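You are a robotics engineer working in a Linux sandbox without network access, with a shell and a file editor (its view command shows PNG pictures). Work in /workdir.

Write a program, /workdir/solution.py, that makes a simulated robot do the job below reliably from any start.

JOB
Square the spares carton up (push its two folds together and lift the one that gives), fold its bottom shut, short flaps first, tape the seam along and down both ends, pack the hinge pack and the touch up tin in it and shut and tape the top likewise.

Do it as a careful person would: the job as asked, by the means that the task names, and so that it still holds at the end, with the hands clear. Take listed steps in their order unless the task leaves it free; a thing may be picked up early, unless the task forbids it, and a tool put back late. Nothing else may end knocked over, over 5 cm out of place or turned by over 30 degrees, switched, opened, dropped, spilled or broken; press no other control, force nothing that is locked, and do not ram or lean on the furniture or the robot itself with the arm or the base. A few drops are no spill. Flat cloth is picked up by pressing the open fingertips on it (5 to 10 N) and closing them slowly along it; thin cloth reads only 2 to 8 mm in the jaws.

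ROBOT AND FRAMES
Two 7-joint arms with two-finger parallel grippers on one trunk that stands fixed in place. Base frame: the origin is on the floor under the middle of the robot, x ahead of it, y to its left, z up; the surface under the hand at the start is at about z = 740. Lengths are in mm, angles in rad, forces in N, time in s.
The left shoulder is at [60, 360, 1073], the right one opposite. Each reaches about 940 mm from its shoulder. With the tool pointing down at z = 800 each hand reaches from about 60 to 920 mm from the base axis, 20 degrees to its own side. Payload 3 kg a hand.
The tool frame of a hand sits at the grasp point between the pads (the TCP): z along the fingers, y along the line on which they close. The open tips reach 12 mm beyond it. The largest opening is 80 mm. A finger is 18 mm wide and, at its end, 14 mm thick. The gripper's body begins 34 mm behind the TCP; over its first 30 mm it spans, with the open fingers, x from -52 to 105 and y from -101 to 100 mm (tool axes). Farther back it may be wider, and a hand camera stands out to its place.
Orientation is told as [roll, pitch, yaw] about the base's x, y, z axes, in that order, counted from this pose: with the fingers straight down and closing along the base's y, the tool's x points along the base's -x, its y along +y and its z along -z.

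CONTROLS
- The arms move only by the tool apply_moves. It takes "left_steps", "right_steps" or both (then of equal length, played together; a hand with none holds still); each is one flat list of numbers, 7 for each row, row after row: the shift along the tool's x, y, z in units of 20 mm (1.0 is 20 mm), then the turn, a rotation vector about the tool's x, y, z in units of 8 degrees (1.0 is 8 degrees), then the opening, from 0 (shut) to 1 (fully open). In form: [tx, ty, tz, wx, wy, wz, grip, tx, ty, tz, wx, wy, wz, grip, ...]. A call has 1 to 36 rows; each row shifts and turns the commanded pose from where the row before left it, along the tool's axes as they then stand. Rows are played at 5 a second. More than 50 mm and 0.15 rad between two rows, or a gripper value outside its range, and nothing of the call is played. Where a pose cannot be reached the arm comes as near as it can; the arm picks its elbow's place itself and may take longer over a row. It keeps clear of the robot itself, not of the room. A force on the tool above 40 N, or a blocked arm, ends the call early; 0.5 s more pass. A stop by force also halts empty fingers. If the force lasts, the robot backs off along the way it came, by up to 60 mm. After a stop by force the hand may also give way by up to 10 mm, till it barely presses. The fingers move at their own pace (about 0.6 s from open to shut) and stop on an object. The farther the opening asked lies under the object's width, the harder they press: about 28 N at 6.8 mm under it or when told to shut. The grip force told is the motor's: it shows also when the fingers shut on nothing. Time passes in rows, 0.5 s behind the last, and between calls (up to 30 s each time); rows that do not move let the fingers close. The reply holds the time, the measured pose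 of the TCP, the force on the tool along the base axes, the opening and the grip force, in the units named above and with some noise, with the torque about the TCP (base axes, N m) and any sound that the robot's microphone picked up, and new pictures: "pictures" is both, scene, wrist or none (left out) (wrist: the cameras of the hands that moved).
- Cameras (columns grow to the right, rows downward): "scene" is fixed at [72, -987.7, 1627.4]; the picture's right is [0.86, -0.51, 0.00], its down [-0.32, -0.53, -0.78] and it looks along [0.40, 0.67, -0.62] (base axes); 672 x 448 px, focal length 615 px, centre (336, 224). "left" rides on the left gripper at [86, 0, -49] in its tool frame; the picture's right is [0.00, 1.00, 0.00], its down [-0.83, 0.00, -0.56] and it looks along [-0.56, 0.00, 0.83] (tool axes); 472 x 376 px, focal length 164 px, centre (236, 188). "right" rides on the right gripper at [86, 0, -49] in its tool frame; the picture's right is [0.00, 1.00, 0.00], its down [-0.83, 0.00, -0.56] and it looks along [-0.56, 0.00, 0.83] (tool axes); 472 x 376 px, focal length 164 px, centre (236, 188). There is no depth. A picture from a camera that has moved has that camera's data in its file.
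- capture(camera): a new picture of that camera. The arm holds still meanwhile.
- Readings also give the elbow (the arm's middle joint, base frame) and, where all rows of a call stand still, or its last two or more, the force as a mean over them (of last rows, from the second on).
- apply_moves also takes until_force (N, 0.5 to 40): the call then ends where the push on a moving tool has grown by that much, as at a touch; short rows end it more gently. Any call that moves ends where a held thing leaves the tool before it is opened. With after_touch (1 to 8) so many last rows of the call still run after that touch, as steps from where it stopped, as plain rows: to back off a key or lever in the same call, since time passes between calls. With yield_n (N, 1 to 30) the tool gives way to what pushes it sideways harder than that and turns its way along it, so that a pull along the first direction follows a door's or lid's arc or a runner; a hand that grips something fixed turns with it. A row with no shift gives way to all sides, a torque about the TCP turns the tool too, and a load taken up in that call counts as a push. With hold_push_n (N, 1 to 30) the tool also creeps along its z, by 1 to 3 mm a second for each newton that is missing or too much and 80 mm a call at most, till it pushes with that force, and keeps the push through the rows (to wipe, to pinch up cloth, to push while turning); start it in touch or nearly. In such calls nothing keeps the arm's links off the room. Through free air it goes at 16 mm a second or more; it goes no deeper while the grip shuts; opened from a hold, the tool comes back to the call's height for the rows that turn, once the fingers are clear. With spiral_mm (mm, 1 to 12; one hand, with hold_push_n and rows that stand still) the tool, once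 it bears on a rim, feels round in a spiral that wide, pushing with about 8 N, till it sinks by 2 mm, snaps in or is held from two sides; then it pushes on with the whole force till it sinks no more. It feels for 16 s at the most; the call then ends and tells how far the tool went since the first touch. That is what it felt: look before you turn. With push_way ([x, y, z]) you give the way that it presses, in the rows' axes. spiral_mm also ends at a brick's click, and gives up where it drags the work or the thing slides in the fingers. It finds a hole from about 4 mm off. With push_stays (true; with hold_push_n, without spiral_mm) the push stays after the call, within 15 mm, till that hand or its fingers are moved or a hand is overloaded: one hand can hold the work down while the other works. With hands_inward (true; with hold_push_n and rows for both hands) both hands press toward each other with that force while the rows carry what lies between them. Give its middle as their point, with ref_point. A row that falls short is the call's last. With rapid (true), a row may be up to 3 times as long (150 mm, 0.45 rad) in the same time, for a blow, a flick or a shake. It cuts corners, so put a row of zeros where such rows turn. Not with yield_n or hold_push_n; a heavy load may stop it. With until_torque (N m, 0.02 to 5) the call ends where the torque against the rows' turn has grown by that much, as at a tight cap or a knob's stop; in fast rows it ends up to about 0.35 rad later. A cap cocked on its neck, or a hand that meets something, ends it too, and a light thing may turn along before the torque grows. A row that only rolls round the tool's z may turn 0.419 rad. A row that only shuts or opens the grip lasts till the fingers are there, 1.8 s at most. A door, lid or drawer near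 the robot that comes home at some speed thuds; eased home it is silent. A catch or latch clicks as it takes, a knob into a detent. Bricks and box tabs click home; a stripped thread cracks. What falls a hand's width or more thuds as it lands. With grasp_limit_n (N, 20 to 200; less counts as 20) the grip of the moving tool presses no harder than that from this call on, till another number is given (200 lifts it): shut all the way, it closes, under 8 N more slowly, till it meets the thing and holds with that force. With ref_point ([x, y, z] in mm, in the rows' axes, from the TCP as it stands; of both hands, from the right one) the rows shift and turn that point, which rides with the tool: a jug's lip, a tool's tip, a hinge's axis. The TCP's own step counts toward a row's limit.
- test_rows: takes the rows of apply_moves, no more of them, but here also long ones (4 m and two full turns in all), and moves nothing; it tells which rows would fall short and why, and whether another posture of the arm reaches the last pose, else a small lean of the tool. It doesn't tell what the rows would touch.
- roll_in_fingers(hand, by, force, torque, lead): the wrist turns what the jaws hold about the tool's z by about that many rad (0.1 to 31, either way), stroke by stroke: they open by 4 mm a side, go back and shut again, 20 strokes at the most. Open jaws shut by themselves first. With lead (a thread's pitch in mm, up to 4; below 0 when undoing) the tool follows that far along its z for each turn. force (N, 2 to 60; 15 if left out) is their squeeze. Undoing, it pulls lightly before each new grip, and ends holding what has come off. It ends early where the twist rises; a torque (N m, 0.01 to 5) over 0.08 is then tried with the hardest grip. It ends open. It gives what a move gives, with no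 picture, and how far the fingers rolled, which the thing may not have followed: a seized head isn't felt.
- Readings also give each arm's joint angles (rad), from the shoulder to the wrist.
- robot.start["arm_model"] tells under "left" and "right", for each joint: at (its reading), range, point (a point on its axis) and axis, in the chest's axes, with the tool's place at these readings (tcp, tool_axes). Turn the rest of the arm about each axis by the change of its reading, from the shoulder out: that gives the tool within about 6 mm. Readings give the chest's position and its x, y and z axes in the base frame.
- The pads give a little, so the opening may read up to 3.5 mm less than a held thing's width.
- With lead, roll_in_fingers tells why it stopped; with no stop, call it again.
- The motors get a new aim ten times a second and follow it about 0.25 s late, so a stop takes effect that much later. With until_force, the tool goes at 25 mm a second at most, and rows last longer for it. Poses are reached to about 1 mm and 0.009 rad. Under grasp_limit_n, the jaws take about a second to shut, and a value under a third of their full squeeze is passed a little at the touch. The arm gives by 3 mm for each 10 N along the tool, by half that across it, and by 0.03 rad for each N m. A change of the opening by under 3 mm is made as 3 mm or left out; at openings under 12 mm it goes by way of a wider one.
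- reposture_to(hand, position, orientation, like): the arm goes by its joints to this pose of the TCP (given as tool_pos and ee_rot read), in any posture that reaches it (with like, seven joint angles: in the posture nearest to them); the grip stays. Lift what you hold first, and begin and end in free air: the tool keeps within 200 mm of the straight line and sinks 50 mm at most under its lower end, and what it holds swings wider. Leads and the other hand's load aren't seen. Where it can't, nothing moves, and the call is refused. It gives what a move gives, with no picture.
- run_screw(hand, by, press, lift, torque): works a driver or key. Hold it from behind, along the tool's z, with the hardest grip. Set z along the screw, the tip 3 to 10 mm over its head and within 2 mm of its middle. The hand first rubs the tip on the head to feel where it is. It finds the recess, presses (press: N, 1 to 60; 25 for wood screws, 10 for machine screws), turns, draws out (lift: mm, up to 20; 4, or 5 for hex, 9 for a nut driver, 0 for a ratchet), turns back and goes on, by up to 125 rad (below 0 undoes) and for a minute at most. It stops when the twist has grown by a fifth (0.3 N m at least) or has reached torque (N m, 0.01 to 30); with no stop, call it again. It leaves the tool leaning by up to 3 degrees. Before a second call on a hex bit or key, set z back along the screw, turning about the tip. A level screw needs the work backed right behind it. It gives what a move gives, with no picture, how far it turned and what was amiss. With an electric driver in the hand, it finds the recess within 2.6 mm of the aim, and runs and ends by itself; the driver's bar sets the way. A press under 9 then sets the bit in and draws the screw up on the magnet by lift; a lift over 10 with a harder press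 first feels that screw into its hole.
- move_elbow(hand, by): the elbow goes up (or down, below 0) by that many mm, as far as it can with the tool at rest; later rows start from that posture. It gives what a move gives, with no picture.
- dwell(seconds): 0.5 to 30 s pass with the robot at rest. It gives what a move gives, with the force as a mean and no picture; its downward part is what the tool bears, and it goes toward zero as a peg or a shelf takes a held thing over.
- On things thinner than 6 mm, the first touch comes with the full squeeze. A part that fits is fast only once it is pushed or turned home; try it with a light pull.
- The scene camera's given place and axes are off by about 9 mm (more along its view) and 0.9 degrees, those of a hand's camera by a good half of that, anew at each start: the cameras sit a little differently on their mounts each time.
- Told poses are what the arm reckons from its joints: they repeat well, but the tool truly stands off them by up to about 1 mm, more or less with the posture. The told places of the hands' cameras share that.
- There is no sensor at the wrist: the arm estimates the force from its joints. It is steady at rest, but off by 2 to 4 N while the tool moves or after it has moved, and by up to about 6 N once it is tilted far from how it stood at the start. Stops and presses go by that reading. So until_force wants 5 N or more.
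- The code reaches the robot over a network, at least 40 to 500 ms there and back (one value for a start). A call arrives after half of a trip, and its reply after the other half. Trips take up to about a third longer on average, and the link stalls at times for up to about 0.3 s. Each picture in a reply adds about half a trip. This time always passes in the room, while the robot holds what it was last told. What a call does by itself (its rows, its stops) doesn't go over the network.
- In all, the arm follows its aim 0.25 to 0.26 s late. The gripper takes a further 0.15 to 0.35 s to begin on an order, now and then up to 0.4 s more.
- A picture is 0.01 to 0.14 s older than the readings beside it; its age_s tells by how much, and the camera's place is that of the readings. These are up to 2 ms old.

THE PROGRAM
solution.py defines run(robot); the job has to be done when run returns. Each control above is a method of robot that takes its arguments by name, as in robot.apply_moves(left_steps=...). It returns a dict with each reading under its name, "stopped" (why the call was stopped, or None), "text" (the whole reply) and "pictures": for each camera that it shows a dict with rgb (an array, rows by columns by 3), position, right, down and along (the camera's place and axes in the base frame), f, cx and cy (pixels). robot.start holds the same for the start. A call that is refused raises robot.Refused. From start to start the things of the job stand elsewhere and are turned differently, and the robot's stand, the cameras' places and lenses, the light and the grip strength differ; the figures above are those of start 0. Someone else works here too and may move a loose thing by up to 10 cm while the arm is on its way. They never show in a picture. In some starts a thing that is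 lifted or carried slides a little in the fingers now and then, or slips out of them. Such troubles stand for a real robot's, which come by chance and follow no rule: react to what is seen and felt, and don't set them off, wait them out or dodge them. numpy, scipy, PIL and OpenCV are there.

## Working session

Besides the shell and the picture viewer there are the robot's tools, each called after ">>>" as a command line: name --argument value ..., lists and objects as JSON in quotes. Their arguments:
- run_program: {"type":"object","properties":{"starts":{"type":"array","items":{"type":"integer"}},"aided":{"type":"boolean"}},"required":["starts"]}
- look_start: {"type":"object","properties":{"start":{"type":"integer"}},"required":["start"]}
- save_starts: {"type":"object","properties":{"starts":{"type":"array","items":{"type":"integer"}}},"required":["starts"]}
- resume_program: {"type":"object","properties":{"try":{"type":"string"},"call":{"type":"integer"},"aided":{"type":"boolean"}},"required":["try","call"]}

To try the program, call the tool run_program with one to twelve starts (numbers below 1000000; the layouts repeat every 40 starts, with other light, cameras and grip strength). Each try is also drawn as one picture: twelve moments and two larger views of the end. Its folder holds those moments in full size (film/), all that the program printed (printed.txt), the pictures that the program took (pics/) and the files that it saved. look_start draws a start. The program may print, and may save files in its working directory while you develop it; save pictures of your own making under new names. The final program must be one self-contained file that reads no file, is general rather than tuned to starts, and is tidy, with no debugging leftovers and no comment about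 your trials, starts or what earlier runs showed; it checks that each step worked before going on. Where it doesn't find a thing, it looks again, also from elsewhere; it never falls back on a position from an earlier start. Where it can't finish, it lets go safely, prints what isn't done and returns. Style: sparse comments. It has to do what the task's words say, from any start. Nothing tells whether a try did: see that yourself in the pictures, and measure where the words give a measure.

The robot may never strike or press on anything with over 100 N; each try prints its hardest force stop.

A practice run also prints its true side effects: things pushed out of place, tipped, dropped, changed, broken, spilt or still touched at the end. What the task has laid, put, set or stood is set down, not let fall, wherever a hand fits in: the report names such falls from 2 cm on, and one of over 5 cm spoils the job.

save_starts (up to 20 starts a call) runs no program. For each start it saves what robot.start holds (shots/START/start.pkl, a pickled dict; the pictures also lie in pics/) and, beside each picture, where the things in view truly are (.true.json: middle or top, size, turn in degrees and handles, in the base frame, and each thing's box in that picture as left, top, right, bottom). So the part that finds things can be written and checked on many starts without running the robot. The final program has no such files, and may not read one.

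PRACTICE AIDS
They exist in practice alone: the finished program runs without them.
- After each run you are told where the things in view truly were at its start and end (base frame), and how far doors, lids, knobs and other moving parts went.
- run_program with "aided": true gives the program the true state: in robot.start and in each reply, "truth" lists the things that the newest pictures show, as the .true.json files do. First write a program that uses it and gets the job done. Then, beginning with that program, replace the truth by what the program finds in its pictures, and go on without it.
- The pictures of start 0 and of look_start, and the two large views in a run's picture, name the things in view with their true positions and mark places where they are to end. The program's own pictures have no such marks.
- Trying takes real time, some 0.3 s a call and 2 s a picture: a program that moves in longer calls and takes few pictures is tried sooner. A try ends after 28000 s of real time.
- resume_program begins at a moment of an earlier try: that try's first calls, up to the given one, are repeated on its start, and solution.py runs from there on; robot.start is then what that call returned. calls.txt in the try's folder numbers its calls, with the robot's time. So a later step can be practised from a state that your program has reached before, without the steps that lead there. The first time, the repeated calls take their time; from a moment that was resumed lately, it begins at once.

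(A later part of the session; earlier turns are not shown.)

>>> run_program --starts '[21,30,10,23,32,40,15,3]' --aided true

```text
start 21: the program ran to its end; ended at 764 s after 240 calls; force stops 0; side effects: none; picture: runs/065_start21/film.png
truly, at the start (base frame, mm): spares carton middle [748.0, 141.0, 742.0], turned -100.0 degrees; hinge pack middle [548.0, 226.0, 760.0], turned -129.0 degrees; spares carton inside top [706.0, 148.0, 813.0], turned -100.0 degrees; touch up tin middle [560.0, 57.0, 769.0], turned 64.0 degrees; circuit breaker middle [635.0, 475.0, 778.0], turned -90.0 degrees; spares carton back bottom flap middle [640.0, 18.0, 751.0], turned to 0.0 degrees (shut 90.0, open 0.0); circuit breaker middle [635.0, 525.0, 778.0], turned -90.0 degrees; thumb screw middle [535.0, 560.0, 758.0], turned -90.0 degrees; fault current switch middle [635.0, 590.0, 778.0], turned -90.0 degrees; spares carton back wall middle [723.0, 3.0, 751.0], turned to 178.0 degrees (shut 90.0, open 0.0); circuit breaker middle [765.0, 490.0, 778.0], turned -90.0 degrees; spares carton left bottom flap middle [674.0, 185.0, 748.0], turned to 0.0 degrees (shut 90.0, open 0.0); blue tape gun middle [641.0, -294.0, 769.0], turned 10.0 degrees; spares carton front bottom flap middle [665.0, 156.0, 742.0], turned to 0.0 degrees (shut 90.0, open 0.0); circuit breaker middle [765.0, 540.0, 778.0], turned -90.0 degrees; spares carton left wall middle [753.0, 171.0, 748.0], turned to 2.0 degrees (shut 90.0, open 0.0)
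truly, at the end (base frame, mm): spares carton middle [577.0, 76.0, 859.0], turned 176.0 degrees; hinge pack middle [770.0, 375.0, 760.0], turned -135.0 degrees; touch up tin middle [535.0, 373.0, 769.0], turned 44.0 degrees; spares carton front bottom flap middle [576.0, 49.0, 929.0], turned to 51.3 degrees (shut 90.0, open 0.0); spares carton back bottom flap middle [569.0, -39.0, 929.0], turned to 51.4 degrees (shut 90.0, open 0.0); spares carton left bottom flap middle [638.0, 0.0, 905.0], turned to 87.0 degrees (shut 90.0, open 0.0); spares carton right bottom flap middle [506.0, 9.0, 905.0], turned to 87.0 degrees (shut 90.0, open 0.0); spares carton back wall middle [567.0, -67.0, 859.0], turned to 90.3 degrees (shut 90.0, open 0.0); spares carton right wall middle [471.0, 12.0, 859.0], turned to 89.7 degrees (shut 90.0, open 0.0); spares carton front top flap middle [577.0, 77.0, 775.0], turned to -0.4 degrees (shut 90.0, open 0.0); spares carton back top flap middle [567.0, -66.0, 775.0], turned to 1.3 degrees (shut 90.0, open 0.0); blue tape gun middle [739.0, -139.0, 792.0], turned -177.0 degrees; spares carton right top flap middle [471.0, 12.0, 779.0], turned to -0.0 degrees (shut 90.0, open 0.0); spares carton left top flap middle [674.0, -2.0, 779.0], turned to 0.0 degrees (shut 90.0, open 0.0)
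truly, parts that move: spares carton back bottom flap turns from 90 (shut) to 0 (open) degrees: 0 at the start, -0.1 to 90.3 on the way, 51.4 at the end; spares carton back wall turns from 90 (shut) to 0 (open) degrees: 178 at the start, 77.7 to 178 on the way, 90.3 at the end; spares carton left bottom flap turns from 90 (shut) to 0 (open) degrees: 0 at the start, 0 to 93.4 on the way, 87 at the end; spares carton front bottom flap turns from 90 (shut) to 0 (open) degrees: 0 at the start, 0 to 90.3 on the way, 51.3 at the end; spares carton left wall turns from 90 (shut) to 0 (open) degrees: 2 at the start, 2 to 102.3 on the way, 89.7 at the end; spares carton left top flap turns from 90 (shut) to 0 (open) degrees: 0 at the start, 0 to 0 on the way, 0 at the end; spares carton front top flap turns from 90 (shut) to 0 (open) degrees: 0 at the start, -5.7 to 1.8 on the way, -0.4 at the end; spares carton back top flap turns from 90 (shut) to 0 (open) degrees: 0 at the start, -1.1 to 9.5 on the way, 1.3 at the end

start 30: the program ran to its end; ended at 1121 s after 422 calls; force stops 0; side effects: none; picture: runs/065_start30/film.png
truly, at the start (base frame, mm): spares carton middle [579.0, -120.0, 742.0], turned -72.0 degrees; hinge pack middle [742.0, 22.0, 760.0], turned 31.0 degrees; spares carton inside top [539.0, -134.0, 813.0], turned -72.0 degrees; touch up tin middle [856.0, 69.0, 769.0], turned -145.0 degrees; spares carton back bottom flap middle [543.0, -279.0, 751.0], turned to 0.0 degrees (shut 90.0, open 0.0); spares carton right bottom flap middle [556.0, -307.0, 744.0], turned to -0.0 degrees (shut 90.0, open 0.0); circuit breaker middle [635.0, 325.0, 778.0], turned -90.0 degrees; spares carton back wall middle [623.0, -253.0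, 751.0], turned to 178.0 degrees (shut 90.0, open 0.0); spares carton right wall middle [632.0, -282.0, 744.0], turned to 2.0 degrees (shut 90.0, open 0.0); circuit breaker middle [635.0, 375.0, 778.0], turned -90.0 degrees; spares carton front bottom flap middle [499.0, -147.0, 742.0], turned to 0.0 degrees (shut 90.0, open 0.0); spares carton left bottom flap middle [494.0, -117.0, 748.0], turned to 0.0 degrees (shut 90.0, open 0.0); thumb screw middle [535.0, 410.0, 758.0], turned -90.0 degrees; spares carton back top flap middle [702.0, -227.0, 751.0], turned to 0.0 degrees (shut 90.0, open 0.0); spares carton left wall middle [569.0, -92.0, 748.0], turned to 2.0 degrees (shut 90.0, open 0.0); spares carton right top flap middle [708.0, -257.0, 744.0], turned to -0.0 degrees (shut 90.0, open 0.0)
truly, at the end (base frame, mm): spares carton middle [593.0, 44.0, 790.0], turned 1.0 degrees; spares carton back top flap middle [595.0, -64.0, 838.0], turned to 90.3 degrees (shut 90.0, open 0.0); spares carton front top flap middle [593.0, 8.0, 838.0], turned to 90.3 degrees (shut 90.0, open 0.0); spares carton left top flap middle [528.0, -28.0, 834.0], turned to 89.9 degrees (shut 90.0, open 0.0); spares carton right top flap middle [660.0, -27.0, 834.0], turned to 89.9 degrees (shut 90.0, open 0.0); spares carton back wall middle [595.0, -100.0, 790.0], turned to 90.4 degrees (shut 90.0, open 0.0); spares carton left wall middle [492.0, -29.0, 790.0], turned to 89.6 degrees (shut 90.0, open 0.0); spares carton right wall middle [696.0, -27.0, 790.0], turned to 89.6 degrees (shut 90.0, open 0.0); circuit breaker middle [635.0, 325.0, 778.0], turned -90.0 degrees; circuit breaker middle [635.0, 375.0, 778.0], turned -90.0 degrees; circuit breaker middle [765.0, 340.0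, 778.0], turned -90.0 degrees; spares carton leaflet middle [932.0, -206.0, 873.0], turned -90.0 degrees; thumb screw middle [535.0, 410.0, 758.0], turned -90.0 degrees; circuit breaker middle [765.0, 390.0, 778.0], turned -90.0 degrees; fault current switch middle [635.0, 440.0, 778.0], turned -90.0 degrees
truly, parts that move: spares carton back bottom flap turns from 90 (shut) to 0 (open) degrees: 0 at the start, 0 to 90.3 on the way, 90 at the end; spares carton right bottom flap turns from 90 (shut) to 0 (open) degrees: -0 at the start, -0.1 to 93.5 on the way, 89.7 at the end; spares carton back wall turns from 90 (shut) to 0 (open) degrees: 178 at the start, 75 to 178 on the way, 90.4 at the end; spares carton right wall turns from 90 (shut) to 0 (open) degrees: 2 at the start, 2 to 105 on the way, 89.6 at the end; spares carton front bottom flap turns from 90 (shut) to 0 (open) degrees: 0 at the start, 0 to 90.3 on the way, 90 at the end; spares carton left bottom flap turns from 90 (shut) to 0 (open) degrees: 0 at the start, 0 to 93.5 on the way, 89.7 at the end; spares carton back top flap turns from 90 (shut) to 0 (open) degrees: 0 at the start, -67.3 to 90.3 on the way, 90.3 at the end; spares carton left wall turns from 90 (shut) to 0 (open) degrees: 2 at the start, 2 to 105 on the way, 89.6 at the end

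start 10: the program ran to its end; ended at 826 s after 238 calls; force stops 0; side effects: none; picture: runs/065_start10/film.png
truly, at the start (base frame, mm): hinge pack middle [672.0, 24.0, 760.0], turned 120.0 degrees; spares carton inside top [714.0, -134.0, 813.0], turned -112.0 degrees; touch up tin middle [806.0, 73.0, 769.0], turned 52.0 degrees; spares carton back bottom flap middle [623.0, -249.0, 751.0], turned to 0.0 degrees (shut 90.0, open 0.0); spares carton right bottom flap middle [615.0, -278.0, 744.0], turned to -0.0 degrees (shut 90.0, open 0.0); spares carton back wall middle [701.0, -280.0, 751.0], turned to 178.0 degrees (shut 90.0, open 0.0); spares carton front bottom flap middle [675.0, -119.0, 742.0], turned to 0.0 degrees (shut 90.0, open 0.0); spares carton right wall middle [690.0, -308.0, 744.0], turned to 2.0 degrees (shut 90.0, open 0.0); spares carton left bottom flap middle [690.0, -92.0, 748.0], turned to 0.0 degrees (shut 90.0, open 0.0); circuit breaker middle [735.0, 375.0, 778.0], turned -90.0 degrees; spares carton left wall middle [764.0, -122.0, 748.0], turned to 2.0 degrees (shut 90.0, open 0.0); spares carton back top flap middle [779.0, -311.0, 751.0], turned to 0.0 degrees (shut 90.0, open 0.0); circuit breaker middle [735.0, 425.0, 778.0], turned -90.0 degrees; spares carton right top flap middle [764.0, -337.0, 744.0], turned to -0.0 degrees (shut 90.0, open 0.0); thumb screw middle [635.0, 460.0, 758.0], turned -90.0 degrees; circuit breaker middle [865.0, 390.0, 778.0], turned -90.0 degrees
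truly, at the end (base frame, mm): spares carton middle [625.0, -110.0, 859.0], turned -2.0 degrees; hinge pack middle [647.0, 274.0, 760.0], turned -90.0 degrees; touch up tin middle [805.0, 220.0, 769.0], turned -13.0 degrees; spares carton back bottom flap middle [629.0, 6.0, 929.0], turned to 51.3 degrees (shut 90.0, open 0.0); spares carton front bottom flap middle [626.0, -82.0, 929.0], turned to 51.3 degrees (shut 90.0, open 0.0); spares carton left bottom flap middle [561.0, -35.0, 905.0], turned to 86.8 degrees (shut 90.0, open 0.0); spares carton right bottom flap middle [694.0, -40.0, 905.0], turned to 86.8 degrees (shut 90.0, open 0.0); spares carton back wall middle [630.0, 34.0, 859.0], turned to 90.1 degrees (shut 90.0, open 0.0); spares carton left wall middle [526.0, -34.0, 859.0], turned to 89.9 degrees (shut 90.0, open 0.0); spares carton right wall middle [729.0, -42.0, 859.0], turned to 89.9 degrees (shut 90.0, open 0.0); spares carton back top flap middle [630.0, 34.0, 775.0], turned to -0.1 degrees (shut 90.0, open 0.0); spares carton front top flap middle [625.0, -109.0, 775.0], turned to 1.5 degrees (shut 90.0, open 0.0); spares carton left top flap middle [526.0, -34.0, 779.0], turned to 0.0 degrees (shut 90.0, open 0.0); spares carton right top flap middle [729.0, -42.0, 779.0], turned to -0.0 degrees (shut 90.0, open 0.0); blue tape gun middle [876.0, -158.0, 789.0], turned 170.0 degrees; circuit breaker middle [735.0, 375.0, 778.0], turned -90.0 degrees
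truly, parts that move: spares carton back bottom flap turns from 90 (shut) to 0 (open) degrees: 0 at the start, 0 to 90.3 on the way, 51.3 at the end; spares carton right bottom flap turns from 90 (shut) to 0 (open) degrees: -0 at the start, -0 to 93.2 on the way, 86.8 at the end; spares carton back wall turns from 90 (shut) to 0 (open) degrees: 178 at the start, 77.2 to 178 on the way, 90.1 at the end; spares carton front bottom flap turns from 90 (shut) to 0 (open) degrees: 0 at the start, 0 to 90.3 on the way, 51.3 at the end; spares carton right wall turns from 90 (shut) to 0 (open) degrees: 2 at the start, 2 to 102.8 on the way, 89.9 at the end; spares carton left bottom flap turns from 90 (shut) to 0 (open) degrees: 0 at the start, 0 to 93.4 on the way, 86.8 at the end; spares carton left wall turns from 90 (shut) to 0 (open) degrees: 2 at the start, 2 to 102.8 on the way, 89.9 at the end; spares carton back top flap turns from 90 (shut) to 0 (open) degrees: 0 at the start, -5 to 1 on the way, -0.1 at the end

start 23: the program ran to its end; ended at 307 s after 106 calls; force stops 0; side effects: none; picture: runs/065_start23/film.png
truly, at the start (base frame, mm): spares carton middle [688.0, 30.0, 742.0], turned -73.0 degrees; hinge pack middle [770.0, 216.0, 760.0], turned -101.0 degrees; spares carton inside top [648.0, 18.0, 813.0], turned -73.0 degrees; touch up tin middle [815.0, 341.0, 769.0], turned 156.0 degrees; spares carton back bottom flap middle [648.0, -128.0, 751.0], turned to 0.0 degrees (shut 90.0, open 0.0); spares carton front bottom flap middle [608.0, 6.0, 742.0], turned to 0.0 degrees (shut 90.0, open 0.0); spares carton left bottom flap middle [603.0, 36.0, 748.0], turned to 0.0 degrees (shut 90.0, open 0.0); spares carton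 right bottom flap middle [660.0, -156.0, 744.0], turned to -0.0 degrees (shut 90.0, open 0.0); spares carton back wall middle [728.0, -104.0, 751.0], turned to 178.0 degrees (shut 90.0, open 0.0); spares carton left wall middle [679.0, 59.0, 748.0], turned to 2.0 degrees (shut 90.0, open 0.0); spares carton right wall middle [737.0, -133.0, 744.0], turned to 2.0 degrees (shut 90.0, open 0.0); spares carton back top flap middle [808.0, -80.0, 751.0], turned to 0.0 degrees (shut 90.0, open 0.0); spares carton left top flap middle [756.0, 82.0, 748.0], turned to 0.0 degrees (shut 90.0, open 0.0); spares carton front top flap middle [768.0, 54.0, 742.0], turned to 0.0 degrees (shut 90.0, open 0.0); circuit breaker middle [735.0, 475.0, 778.0], turned -90.0 degrees; spares carton right top flap middle [813.0, -110.0, 744.0], turned to -0.0 degrees (shut 90.0, open 0.0)
truly, at the end (base frame, mm): spares carton middle [599.0, -115.0, 859.0], turned -6.0 degrees; hinge pack middle [720.0, 291.0, 760.0], turned 180.0 degrees; spares carton inside top [607.0, -44.0, 901.0], turned -6.0 degrees; touch up tin middle [815.0, 341.0, 769.0], turned 156.0 degrees; spares carton back bottom flap middle [612.0, 0.0, 929.0], turned to 51.3 degrees (shut 90.0, open 0.0); spares carton front bottom flap middle [602.0, -87.0, 929.0], turned to 51.4 degrees (shut 90.0, open 0.0); spares carton back wall middle [615.0, 28.0, 859.0], turned to 90.4 degrees (shut 90.0, open 0.0); spares carton left bottom flap middle [541.0, -37.0, 905.0], turned to 87.1 degrees (shut 90.0, open 0.0); spares carton right bottom flap middle [673.0, -51.0, 905.0], turned to 87.1 degrees (shut 90.0, open 0.0); spares carton left wall middle [506.0, -33.0, 859.0], turned to 89.6 degrees (shut 90.0, open 0.0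); spares carton right wall middle [708.0, -54.0, 859.0], turned to 89.6 degrees (shut 90.0, open 0.0); spares carton back top flap middle [615.0, 28.0, 775.0], turned to -0.4 degrees (shut 90.0, open 0.0); spares carton front top flap middle [599.0, -114.0, 775.0], turned to 1.5 degrees (shut 90.0, open 0.0); spares carton right top flap middle [708.0, -55.0, 779.0], turned to 1.2 degrees (shut 90.0, open 0.0)
truly, parts that move: spares carton back bottom flap turns from 90 (shut) to 0 (open) degrees: 0 at the start, 0 to 90.3 on the way, 51.3 at the end; spares carton front bottom flap turns from 90 (shut) to 0 (open) degrees: 0 at the start, 0 to 90.3 on the way, 51.4 at the end; spares carton left bottom flap turns from 90 (shut) to 0 (open) degrees: 0 at the start, 0 to 93.8 on the way, 87.1 at the end; spares carton right bottom flap turns from 90 (shut) to 0 (open) degrees: -0 at the start, -0.1 to 92.2 on the way, 87.1 at the end; spares carton back wall turns from 90 (shut) to 0 (open) degrees: 178 at the start, 79.9 to 178 on the way, 90.4 at the end; spares carton left wall turns from 90 (shut) to 0 (open) degrees: 2 at the start, 2 to 100.1 on the way, 89.6 at the end; spares carton right wall turns from 90 (shut) to 0 (open) degrees: 2 at the start, 2 to 100.1 on the way, 89.6 at the end; spares carton back top flap turns from 90 (shut) to 0 (open) degrees: 0 at the start, -5.1 to 0.9 on the way, -0.4 at the end

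start 32: the program ran to its end; ended at 274 s after 106 calls; force stops 0; side effects: none; picture: runs/065_start32/film.png
truly, at the start (base frame, mm): spares carton middle [593.0, 90.0, 742.0], turned -17.0 degrees; hinge pack middle [629.0, 275.0, 760.0], turned -81.0 degrees; spares carton inside top [581.0, 49.0, 813.0], turned -17.0 degrees; touch up tin middle [544.0, 361.0, 769.0], turned 155.0 degrees; circuit breaker middle [635.0, 525.0, 778.0], turned -90.0 degrees; spares carton back bottom flap middle [702.0, -31.0, 751.0], turned to 0.0 degrees (shut 90.0, open 0.0); spares carton back wall middle [727.0, 49.0, 751.0], turned to 178.0 degrees (shut 90.0, open 0.0); circuit breaker middle [635.0, 575.0, 778.0], turned -90.0 degrees; spares carton front bottom flap middle [569.0, 9.0, 742.0], turned to 0.0 degrees (shut 90.0, open 0.0); spares carton left bottom flap middle [541.0, 22.0, 748.0], turned to 0.0 degrees (shut 90.0, open 0.0); thumb screw middle [535.0, 610.0, 758.0], turned -90.0 degrees; spares carton left wall middle [564.0, 98.0, 748.0], turned to 2.0 degrees (shut 90.0, open 0.0); spares carton leaflet middle [927.0, -1.0, 873.0], turned -102.0 degrees; spares carton back top flap middle [751.0, 129.0, 751.0], turned to 0.0 degrees (shut 90.0, open 0.0); fault current switch middle [635.0, 640.0, 778.0], turned -90.0 degrees; circuit breaker middle [765.0, 540.0, 778.0], turned -90.0 degrees
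truly, at the end (base frame, mm): spares carton middle [570.0, -101.0, 859.0], turned -2.0 degrees; hinge pack middle [719.0, 326.0, 760.0], turned -180.0 degrees; spares carton inside top [572.0, -30.0, 901.0], turned -2.0 degrees; touch up tin middle [544.0, 361.0, 769.0], turned 155.0 degrees; spares carton back bottom flap middle [574.0, 15.0, 930.0], turned to 51.0 degrees (shut 90.0, open 0.0); spares carton back wall middle [575.0, 42.0, 859.0], turned to 90.3 degrees (shut 90.0, open 0.0); spares carton front bottom flap middle [571.0, -74.0, 930.0], turned to 50.9 degrees (shut 90.0, open 0.0); spares carton left bottom flap middle [506.0, -28.0, 905.0], turned to 87.0 degrees (shut 90.0, open 0.0); spares carton right bottom flap middle [639.0, -32.0, 905.0], turned to 87.0 degrees (shut 90.0, open 0.0); spares carton left wall middle [471.0, -26.0, 859.0], turned to 89.7 degrees (shut 90.0, open 0.0); spares carton right wall middle [674.0, -33.0, 859.0], turned to 89.7 degrees (shut 90.0, open 0.0); spares carton back top flap middle [575.0, 43.0, 775.0], turned to -0.5 degrees (shut 90.0, open 0.0); spares carton front top flap middle [570.0, -100.0, 775.0], turned to 1.4 degrees (shut 90.0, open 0.0); spares carton left top flap middle [471.0, -26.0, 779.0], turned to 0.3 degrees (shut 90.0, open 0.0); blue tape gun middle [883.0, -39.0, 821.0], turned 178.0 degrees
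truly, parts that move: spares carton back bottom flap turns from 90 (shut) to 0 (open) degrees: 0 at the start, 0 to 90.1 on the way, 51 at the end; spares carton back wall turns from 90 (shut) to 0 (open) degrees: 178 at the start, 74.9 to 178 on the way, 90.3 at the end; spares carton front bottom flap turns from 90 (shut) to 0 (open) degrees: 0 at the start, 0 to 90.1 on the way, 50.9 at the end; spares carton left bottom flap turns from 90 (shut) to 0 (open) degrees: 0 at the start, 0 to 93.7 on the way, 87 at the end; spares carton left wall turns from 90 (shut) to 0 (open) degrees: 2 at the start, 2 to 105.1 on the way, 89.7 at the end; spares carton back top flap turns from 90 (shut) to 0 (open) degrees: 0 at the start, -2.4 to 1.3 on the way, -0.5 at the end; spares carton left top flap turns from 90 (shut) to 0 (open) degrees: 0 at the start, 0 to 0.4 on the way, 0.3 at the end; spares carton front top flap turns from 90 (shut) to 0 (open) degrees: 0 at the start, -2.1 to 3.6 on the way, 1.4 at the end

start 40: the program ran to its end; ended at 392 s after 148 calls; force stops 0; side effects: none; picture: runs/065_start40/film.png
truly, at the start (base frame, mm): spares carton middle [704.0, -206.0, 742.0], turned -100.0 degrees; hinge pack middle [542.0, 132.0, 760.0], turned 125.0 degrees; spares carton inside top [663.0, -199.0, 813.0], turned -100.0 degrees; touch up tin middle [648.0, 19.0, 769.0], turned -95.0 degrees; circuit breaker middle [635.0, 325.0, 778.0], turned -90.0 degrees; circuit breaker middle [635.0, 375.0, 778.0], turned -90.0 degrees; circuit breaker middle [765.0, 340.0, 778.0], turned -90.0 degrees; thumb screw middle [535.0, 410.0, 758.0], turned -90.0 degrees; fault current switch middle [635.0, 440.0, 778.0], turned -90.0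 degrees; circuit breaker middle [765.0, 390.0, 778.0], turned -90.0 degrees; spares carton back bottom flap middle [597.0, -329.0, 751.0], turned to 0.0 degrees (shut 90.0, open 0.0); circuit breaker middle [765.0, 440.0, 778.0], turned -90.0 degrees; spares carton back wall middle [680.0, -344.0, 751.0], turned to 178.0 degrees (shut 90.0, open 0.0); spares carton front bottom flap middle [622.0, -192.0, 742.0], turned to 0.0 degrees (shut 90.0, open 0.0); spares carton left bottom flap middle [631.0, -163.0, 748.0], turned to 0.0 degrees (shut 90.0, open 0.0); spares carton back top flap middle [762.0, -359.0, 751.0], turned to 0.0 degrees (shut 90.0, open 0.0)
truly, at the end (base frame, mm): spares carton middle [572.0, -103.0, 859.0], turned -2.0 degrees; hinge pack middle [526.0, 265.0, 760.0], turned -90.0 degrees; spares carton inside top [575.0, -32.0, 901.0], turned -2.0 degrees; touch up tin middle [747.0, 222.0, 769.0], turned -160.0 degrees; spares carton left bottom flap middle [509.0, -29.0, 905.0], turned to 87.0 degrees (shut 90.0, open 0.0); spares carton front bottom flap middle [574.0, -76.0, 929.0], turned to 51.4 degrees (shut 90.0, open 0.0); spares carton back bottom flap middle [578.0, 12.0, 929.0], turned to 51.4 degrees (shut 90.0, open 0.0); spares carton right bottom flap middle [642.0, -34.0, 905.0], turned to 87.0 degrees (shut 90.0, open 0.0); spares carton back wall middle [579.0, 40.0, 859.0], turned to 90.3 degrees (shut 90.0, open 0.0); spares carton front top flap middle [572.0, -103.0, 775.0], turned to 1.4 degrees (shut 90.0, open 0.0); spares carton back top flap middle [579.0, 40.0, 775.0], turned to -0.2 degrees (shut 90.0, open 0.0); blue tape gun middle [696.0, -540.0, 769.0], turned -10.0 degrees
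truly, parts that move: spares carton back bottom flap turns from 90 (shut) to 0 (open) degrees: 0 at the start, -0.3 to 90.3 on the way, 51.4 at the end; spares carton back wall turns from 90 (shut) to 0 (open) degrees: 178 at the start, 80.7 to 178 on the way, 90.3 at the end; spares carton front bottom flap turns from 90 (shut) to 0 (open) degrees: 0 at the start, 0 to 90.3 on the way, 51.4 at the end; spares carton left bottom flap turns from 90 (shut) to 0 (open) degrees: 0 at the start, 0 to 93.6 on the way, 87 at the end; spares carton back top flap turns from 90 (shut) to 0 (open) degrees: 0 at the start, -2 to 1.3 on the way, -0.2 at the end; spares carton left wall turns from 90 (shut) to 0 (open) degrees: 2 at the start, 2 to 99.3 on the way, 89.7 at the end; spares carton left top flap turns from 90 (shut) to 0 (open) degrees: 0 at the start, 0 to 0 on the way, -0 at the end; spares carton front top flap turns from 90 (shut) to 0 (open) degrees: 0 at the start, -0.4 to 3.8 on the way, 1.4 at the end

start 15: the program ran to its end; ended at 1279 s after 480 calls; force stops 0; side effects: none; picture: runs/065_start15/film.png
truly, at the start (base frame, mm): spares carton middle [700.0, -160.0, 742.0], turned -90.0 degrees; hinge pack middle [864.0, -17.0, 760.0], turned -100.0 degrees; spares carton inside top [658.0, -160.0, 813.0], turned -90.0 degrees; touch up tin middle [692.0, 83.0, 769.0], turned -20.0 degrees; circuit breaker middle [685.0, 325.0, 778.0], turned -90.0 degrees; spares carton back bottom flap middle [616.0, -300.0, 751.0], turned to 0.0 degrees (shut 90.0, open 0.0); thumb screw middle [585.0, 410.0, 758.0], turned -90.0 degrees; circuit breaker middle [685.0, 375.0, 778.0], turned -90.0 degrees; spares carton back wall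 middle [700.0, -300.0, 751.0], turned to 178.0 degrees (shut 90.0, open 0.0); spares carton front bottom flap middle [616.0, -160.0, 742.0], turned to 0.0 degrees (shut 90.0, open 0.0); fault current switch middle [685.0, 440.0, 778.0], turned -90.0 degrees; spares carton left bottom flap middle [620.0, -130.0, 748.0], turned to 0.0 degrees (shut 90.0, open 0.0); spares carton back top flap middle [784.0, -300.0, 751.0], turned to 0.0 degrees (shut 90.0, open 0.0); circuit breaker middle [815.0, 340.0, 778.0], turned -90.0 degrees; spares carton left wall middle [700.0, -130.0, 748.0], turned to 2.0 degrees (shut 90.0, open 0.0); blue tape gun middle [709.0, -546.0, 769.0], turned 10.0 degrees
truly, at the end (base frame, mm): spares carton middle [595.0, 42.0, 790.0], turned 1.0 degrees; spares carton front top flap middle [596.0, 6.0, 838.0], turned to 90.3 degrees (shut 90.0, open 0.0); spares carton back top flap middle [597.0, -66.0, 838.0], turned to 90.3 degrees (shut 90.0, open 0.0); spares carton left top flap middle [530.0, -31.0, 834.0], turned to 90.0 degrees (shut 90.0, open 0.0); spares carton right top flap middle [663.0, -29.0, 834.0], turned to 90.0 degrees (shut 90.0, open 0.0); spares carton back wall middle [597.0, -102.0, 790.0], turned to 90.3 degrees (shut 90.0, open 0.0); spares carton left wall middle [495.0, -31.0, 790.0], turned to 89.7 degrees (shut 90.0, open 0.0); circuit breaker middle [685.0, 325.0, 778.0], turned -90.0 degrees; circuit breaker middle [685.0, 375.0, 778.0], turned -90.0 degrees; thumb screw middle [585.0, 410.0, 758.0], turned -90.0 degrees; circuit breaker middle [815.0, 340.0, 778.0], turned -90.0 degrees; fault current switch middle [685.0, 440.0, 778.0], turned -90.0 degrees; circuit breaker middle [815.0, 390.0, 778.0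], turned -90.0 degrees
truly, parts that move: spares carton back bottom flap turns from 90 (shut) to 0 (open) degrees: 0 at the start, 0 to 90.4 on the way, 90 at the end; spares carton back wall turns from 90 (shut) to 0 (open) degrees: 178 at the start, 77.7 to 178 on the way, 90.3 at the end; spares carton front bottom flap turns from 90 (shut) to 0 (open) degrees: 0 at the start, 0 to 90.3 on the way, 90 at the end; spares carton left bottom flap turns from 90 (shut) to 0 (open) degrees: 0 at the start, 0 to 93.8 on the way, 89.7 at the end; spares carton back top flap turns from 90 (shut) to 0 (open) degrees: 0 at the start, -67 to 90.3 on the way, 90.3 at the end; spares carton left wall turns from 90 (shut) to 0 (open) degrees: 2 at the start, 2 to 102.3 on the way, 89.7 at the end; spares carton left top flap turns from 90 (shut) to 0 (open) degrees: 0 at the start, -1 to 94.1 on the way, 90 at the end; spares carton front top flap turns from 90 (shut) to 0 (open) degrees: 0 at the start, -65.8 to 90.3 on the way, 90.3 at the end

start 3: the program ran to its end; ended at 924 s after 356 calls; force stops 0; side effects: none; picture: runs/065_start3/film.png
truly, at the start (base frame, mm): hinge pack middle [571.0, 284.0, 760.0], turned 95.0 degrees; spares carton inside top [674.0, -40.0, 813.0], turned -125.0 degrees; touch up tin middle [755.0, 282.0, 769.0], turned 49.0 degrees; spares carton back wall middle [627.0, -178.0, 751.0], turned to 178.0 degrees (shut 90.0, open 0.0); spares carton back bottom flap middle [559.0, -130.0, 751.0], turned to 0.0 degrees (shut 90.0, open 0.0); spares carton right bottom flap middle [544.0, -157.0, 744.0], turned to -0.0 degrees (shut 90.0, open 0.0); spares carton back top flap middle [695.0, -227.0, 751.0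], turned to 0.0 degrees (shut 90.0, open 0.0); circuit breaker middle [635.0, 475.0, 778.0], turned -90.0 degrees; circuit breaker middle [635.0, 525.0, 778.0], turned -90.0 degrees; spares carton front bottom flap middle [640.0, -16.0, 742.0], turned to 0.0 degrees (shut 90.0, open 0.0); thumb screw middle [535.0, 560.0, 758.0], turned -90.0 degrees; blue tape gun middle [739.0, -382.0, 769.0], turned 1.0 degrees; spares carton left wall middle [726.0, -40.0, 748.0], turned to 2.0 degrees (shut 90.0, open 0.0); spares carton left bottom flap middle [661.0, 6.0, 748.0], turned to 0.0 degrees (shut 90.0, open 0.0); spares carton front top flap middle [776.0, -113.0, 742.0], turned to 0.0 degrees (shut 90.0, open 0.0); spares carton left top flap middle [791.0, -86.0, 748.0], turned to 0.0 degrees (shut 90.0, open 0.0)
truly, at the end (base frame, mm): spares carton middle [577.0, 38.0, 790.0], turned 3.0 degrees; spares carton back top flap middle [583.0, -69.0, 838.0], turned to 90.3 degrees (shut 90.0, open 0.0); spares carton front top flap middle [579.0, 3.0, 838.0], turned to 90.3 degrees (shut 90.0, open 0.0); spares carton left top flap middle [515.0, -37.0, 834.0], turned to 90.0 degrees (shut 90.0, open 0.0); spares carton right top flap middle [647.0, -30.0, 834.0], turned to 90.0 degrees (shut 90.0, open 0.0); spares carton back wall middle [585.0, -105.0, 790.0], turned to 90.2 degrees (shut 90.0, open 0.0); spares carton left wall middle [479.0, -39.0, 790.0], turned to 89.8 degrees (shut 90.0, open 0.0); spares carton right wall middle [682.0, -28.0, 790.0], turned to 89.8 degrees (shut 90.0, open 0.0); blue tape gun middle [741.0, -386.0, 769.0], turned 0.0 degrees
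truly, parts that move: spares carton back wall turns from 90 (shut) to 0 (open) degrees: 178 at the start, 76.6 to 178 on the way, 90.2 at the end; spares carton back bottom flap turns from 90 (shut) to 0 (open) degrees: 0 at the start, -0.2 to 90.4 on the way, 90 at the end; spares carton right bottom flap turns from 90 (shut) to 0 (open) degrees: -0 at the start, -0 to 93.6 on the way, 89.7 at the end; spares carton back top flap turns from 90 (shut) to 0 (open) degrees: 0 at the start, -68.1 to 90.3 on the way, 90.3 at the end; spares carton front bottom flap turns from 90 (shut) to 0 (open) degrees: 0 at the start, 0 to 90.4 on the way, 90 at the end; spares carton left wall turns from 90 (shut) to 0 (open) degrees: 2 at the start, 2 to 103.4 on the way, 89.8 at the end; spares carton left bottom flap turns from 90 (shut) to 0 (open) degrees: 0 at the start, 0 to 93.8 on the way, 89.7 at the end; spares carton front top flap turns from 90 (shut) to 0 (open) degrees: 0 at the start, -67.9 to 90.3 on the way, 90.3 at the end
```

```bash
cd /workdir && ls && ls keep && ls -d runs/065* && for d in runs/065_start*; do echo "== $d"; grep -E "DROP|SLIDE|Could not|Stopped|not done|slid" $d/out.txt | head -20; done
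```

```text
dev
keep
pics
runs
shots
solution.py
src
start0
v
v047.py
v053.py
v053_traced.py
v058.py
v060.py
v064.py
runs/065_start10
runs/065_start15
runs/065_start21
runs/065_start23
runs/065_start3
runs/065_start30
runs/065_start32
runs/065_start40
== runs/065_start10
STEP slide_flat base [ 641.3 -541.5   10.4]
STEP slide_flat base [ 641.3 -541.5   10.4]
SLIDE [ 0.  0. 28.]
#109 gun_has_slid:874 t296 L[557 -34 924] F[-1 0 20] w50.4 R[838 -29 1170] F[-1 -4 -2] w22.0 bbf=90 btf=-5 fbf=90 ftf=6 lbf=90 lw=90 rbf=90 in[-2 -0 -2] p-0 d2 
   slid? True [-2.  -0.  27.2]
The tape was not run to its end: the gun has slid in the fingers.
#110 gun_has_slid:874 t297 L[557 -34 924] F[-1 0 20] w50.4 R[838 -30 1170] F[-1 -4 -2] w22.0 bbf=90 btf=-5 fbf=90 ftf=6 lbf=90 lw=90 rbf=90 in[-2 -0 -1] p-0 d2 
   slid? True [-2.  -0.  27.2]
#115 gun_has_slid:874 t310 R[632 -456 919] F[-2 -4 -4] w22.0 bbf=51 fbf=51 ftf=2 lbf=87 lw=90 rbf=87 in[-4 -0 -2] p-0 d8 
   slid? True [-5.  -0.  27.2]
DROP take_gun:870 3 of 10
Could not take gun: the hand is empty.
DROP draw_tape:1170 18 of 25
Could not tape: the hand is empty.
Could not retrieve gun: a pose is out of reach.
Could not retrieve gun: a pose is out of reach.
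Could not retrieve gun: a pose is out of reach.
Could not retrieve gun: a pose is out of reach.
Could not retrieve gun: a pose is out of reach.
Could not retrieve gun: a pose is out of reach.
== runs/065_start15
STEP slide_flat base [ 618.1 -577.7    9.8]
SLIDE [ 0.  0. 28.]
#98 gun_has_slid:874 t269 L[520 -26 923] F[-1 3 16] w48.6 R[799 -27 1173] F[2 2 -2] w22.0 bbf=90 btf=-5 fbf=90 lbf=90 lw=90 rbf=90 in[-2 0 -1] p0 d1 
   slid? True [ 0.   0.  28.5]
The tape was not run to its end: the gun has slid in the fingers.
#99 gun_has_slid:874 t271 L[520 -26 923] F[-1 3 16] w48.6 R[800 -27 1173] F[3 2 -2] w22.0 bbf=90 btf=-5 fbf=90 lbf=90 lw=90 rbf=90 in[-2 0 -1] p-0 d1 
   slid? True [ 0.   0.  28.5]
#104 gun_has_slid:874 t282 R[596 -496 921] F[1 1 -2] w22.0 bbf=51 fbf=51 ftf=1 lbf=87 lw=90 rbf=87 in[-2 0 -1] p-0 d1 
   slid? True [ 1.   0.  28.5]
DROP draw_tape:1170 4 of 25
Could not tape: the hand is empty.
DROP take_gun:869 13 of 14
Could not take gun: the hand is empty.
#162 gun_has_slid:874 t492 R[594 -518 894] F[2 1 -3] w22.0 bbf=51 fbf=51 lbf=87 lw=90 rbf=87 in[58 1 -1] p-0 d-0 
   slid? False [59.5 -0.  28. ]
#190 gun_has_slid:874 t568 L[501 -33 923] F[-1 3 18] w49.0 R[772 -34 1116] F[3 2 -2] w22.0 bbf=90 btf=-6 fbf=90 lbf=90 lw=90 rbf=90 in[57 -1 -0] p-1 d-1 
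   slid? False [60.   0.  28.9]
#226 gun_has_slid:874 t628 L[554 22 923] F[-0 1 19] R[332 -31 1025] F[2 3 -1] w22.0 bbf=90 fbf=90 lbf=90 lw=90 rbf=90 in[56 -1 0] p-0 d-1 
   slid? False [56.3  0.  28.9]
#231 gun_has_slid:874 t641 R[592 -515 894] F[2 3 -1] w22.0 bbf=90 fbf=90 lbf=90 lw=90 rbf=90 in[57 0 0] p-0 d-1 
== runs/065_start21
STEP slide_flat base [ 551.4 -327.    10.3]
STEP slide_flat base [ 551.4 -327.    10.3]
SLIDE [-25.   0.  28.]
#104 gun_has_slid:874 t263 L[522 14 924] F[1 3 16] w48.0 R[809 14 1200] F[-5 -3 -4] w21.9 bbf=90 btf=8 fbf=90 ftf=-6 lbf=90 lw=90 rbf=90 in[-26 -0 -2] p0 d2 
   slid? True [-26.   0.  28.]
The tape was not run to its end: the gun has slid in the fingers.
#105 gun_has_slid:874 t264 L[522 14 924] F[1 3 16] w48.0 R[809 14 1200] F[-5 -3 -4] w21.9 bbf=90 btf=8 fbf=90 ftf=-6 lbf=90 lw=90 rbf=90 in[-26 -0 -2] p0 d2 
   slid? True [-26.   0.  28.]
#110 gun_has_slid:874 t274 R[596 -233 929] F[-2 -2 -7] w21.9 bbf=51 btf=1 fbf=51 lbf=87 lw=90 rbf=87 in[-26 0 -1] p-0 d2 
   slid? True [-26.   0.  28.]
DROP draw_tape:1170 10 of 20
Could not tape: the hand is empty.
Could not retrieve gun: a pose is out of reach.
Could not retrieve gun: a pose is out of reach.
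Could not retrieve gun: a pose is out of reach.
Could not retrieve gun: a pose is out of reach.
Could not retrieve gun: a pose is out of reach.
Could not retrieve gun: a pose is out of reach.
Could not retrieve gun: a pose is out of reach.
Could not retrieve gun: a pose is out of reach.
== runs/065_start23
STEP slide_flat base [ 653.4 -403.5   -1.1]
STEP slide_flat base [ 653.4 -403.5   -1.1]
DROP draw_tape:1170 20 of 21
Could not tape: the hand is empty.
Stopped, as a pose is out of reach. Still to do: shut and tape the bottom, pack the hinge pack, pack the touch up tin, shut and tape the top, put the tape gun back.
== runs/065_start3
STEP slide_flat base [ 646.8 -399.2    0.6]
STEP slide_flat base [ 646.8 -399.2    0.6]
SLIDE [-25.   0.  28.]
#88 gun_has_slid:874 t232 L[522 -29 924] F[0 0 15] R[809 -30 1200] F[-0 -3 -4] w22.0 bbf=90 btf=-6 fbf=90 ftf=9 lbf=90 lw=90 rbf=90 in[-24 -0 -0] p-0 d0 
   slid? False [-23.8   0.   28.5]
#133 gun_has_slid:874 t310 L[575 26 924] F[-3 -2 16] R[298 -29 1079] F[1 -3 -4] w22.1 bbf=90 btf=-1 fbf=90 lbf=90 lw=90 rbf=90 in[-24 1 -0] p-1 d0 
   slid? False [-24.    0.   28.5]
#138 gun_has_slid:874 t322 R[595 -347 930] F[1 -2 -4] w22.1 bbf=90 fbf=90 lbf=90 lw=90 rbf=90 in[-23 0 0] p-1 d0 
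   slid? True [-23.    0.   28.5]
DROP draw_tape:1170 1 of 19
Could not tape: the hand is empty.
DROP draw_tape:1170 1 of 20
Could not tape: the hand is empty.
#308 gun_has_slid:874 t837 L[506 -38 855] F[-2 1 15] w48.2 R[777 -23 1046] F[0 -3 -4] w22.0 bbf=90 btf=90 fbf=90 ftf=90 lbf=90 ltf=90 lw=90 rtf=90 in[56 -0 7] p-0 d-1 in[16 -5 82] t0 
   slid? False [59.7 -0.  28.4]
#343 gun_has_slid:874 t892 L[557 21 855] F[2 -0 9] R[339 -42 953] F[1 -4 -4] w22.0 bbf=90 btf=90 fbf=90 ftf=90 lbf=90 ltf=90 lw=90 rtf=90 in[56 -0 7] p-1 d-0 
   slid? False [56.4 -0.  28.4]
#348 gun_has_slid:874 t903 R[594 -380 896] F[1 -2 -5] w22.0 bbf=90 btf=90 fbf=90 ftf=90 lbf=90 ltf=90 lw=90 rtf=90 in[56 -0 6] p-0 d-0 
   slid? False [56.4 -0.  28.4]
== runs/065_start30
STEP slide_flat base [ 638.2 -618.3    8.4]
STEP slide_flat base [ 638.2 -618.3    8.4]
SLIDE [20.  0. 28.]
#103 gun_has_slid:874 t263 L[520 -30 924] F[1 3 15] w49.2 R[799 -29 1151] F[-7 -3 -2] w22.1 bbf=90 btf=-4 fbf=90 ftf=8 lbf=90 lw=90 rbf=90 in[19 0 -0] p-0 d1 
   slid? True [19.  -0.  28.3]
The tape was not run to its end: the gun has slid in the fingers.
#104 gun_has_slid:874 t264 L[520 -30 924] F[1 3 15] w49.2 R[799 -29 1150] F[-7 -3 -2] w22.1 bbf=90 btf=-4 fbf=90 ftf=8 lbf=90 lw=90 rbf=90 in[19 0 -0] p-0 d1 
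   slid? True [19.  -0.  28.3]
#109 gun_has_slid:874 t275 R[592 -546 908] F[-7 1 -1] w22.1 bbf=51 fbf=51 ftf=1 lbf=87 lw=90 rbf=87 in[17 -0 -1] p-1 d6 
   slid? True [17.  -0.  28.3]
DROP draw_tape:1170 3 of 27
Could not tape: the hand is empty.
DROP take_gun:870 8 of 8
Could not take gun: the hand is empty.
#182 gun_has_slid:874 t549 L[500 -32 924] F[-1 3 17] w50.4 R[771 -49 1116] F[-7 -1 -2] w22.1 bbf=90 btf=-6 fbf=90 ftf=8 lbf=90 lw=90 rbf=90 in[59 -0 0] p-0 d-1 
   slid? False [60.3 -0.  28.3]
#217 gun_has_slid:874 t606 L[556 21 924] F[-5 1 21] R[332 -20 1022] F[-7 -1 -4] w22.3 bbf=90 fbf=90 ftf=2 lbf=90 lw=90 rbf=90 in[58 -1 -0] p-2 d-0 
   slid? False [57.7 -0.  28.3]
#222 gun_has_slid:874 t617 R[596 -566 895] F[-7 1 -3] w22.1 bbf=90 fbf=90 ftf=1 lbf=90 lw=90 rbf=90 in[58 -1 -1] p-1 d0 
   slid? False [57.7 -0.  28.3]
== runs/065_start32
STEP slide_flat base [ 618.1 -370.1   -0.6]
STEP slide_flat base [ 618.1 -370.1   -0.6]
STEP slide_flat base [ 618.1 -370.1   -0.6]
DROP draw_tape:1170 19 of 20
Could not tape: the hand is empty.
Stopped, as a pose is out of reach. Still to do: shut and tape the bottom, pack the hinge pack, pack the touch up tin, shut and tape the top, put the tape gun back.
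== runs/065_start40
STEP slide_flat base [ 605.8 -540.1   -9.3]
STEP slide_flat base [ 605.8 -540.1   -9.3]
SLIDE [-25.   0.  28.]
#103 gun_has_slid:874 t267 L[521 -30 924] F[-3 -1 15] R[809 -25 1197] F[1 -1 -4] w22.1 bbf=90 btf=1 fbf=90 ftf=1 lbf=90 lw=90 rbf=90 in[-25 1 3] p0 d8 
   slid? True [-27.    0.   27.3]
The tape was not run to its end: the gun has slid in the fingers.
#104 gun_has_slid:874 t268 L[521 -30 924] F[-3 -1 15] R[809 -25 1196] F[1 -1 -4] w22.1 bbf=90 btf=1 fbf=90 ftf=1 lbf=90 lw=90 rbf=90 in[-25 1 3] p0 d8 
   slid? True [-28.    0.   27.3]
#109 gun_has_slid:874 t279 R[594 -524 929] F[2 -0 -6] w22.3 bbf=51 btf=1 fbf=51 lbf=87 lw=90 rbf=87 in[-25 -0 3] p-1 d10 
   slid? True [-30.    0.   27.3]
DROP take_gun:869 14 of 14
Could not take gun: the hand is empty.
DROP draw_tape:1170 24 of 27
#140 gun_has_slid:874 t374 L[520 -29 924] F[-0 1 16] w50.1 R[594 -561 894] F[1 0 -5] w22.1 bbf=90 btf=-2 fbf=90 ftf=4 lbf=90 lw=90 rbf=90 in[62 -1 -1] p-0 d0 
   slid? False [59.6  0.  28. ]
Stopped, as steps must be a list of 7 to 252 entries. Still to do: shut and tape the bottom, pack the hinge pack, pack the touch up tin, shut and tape the top.
```

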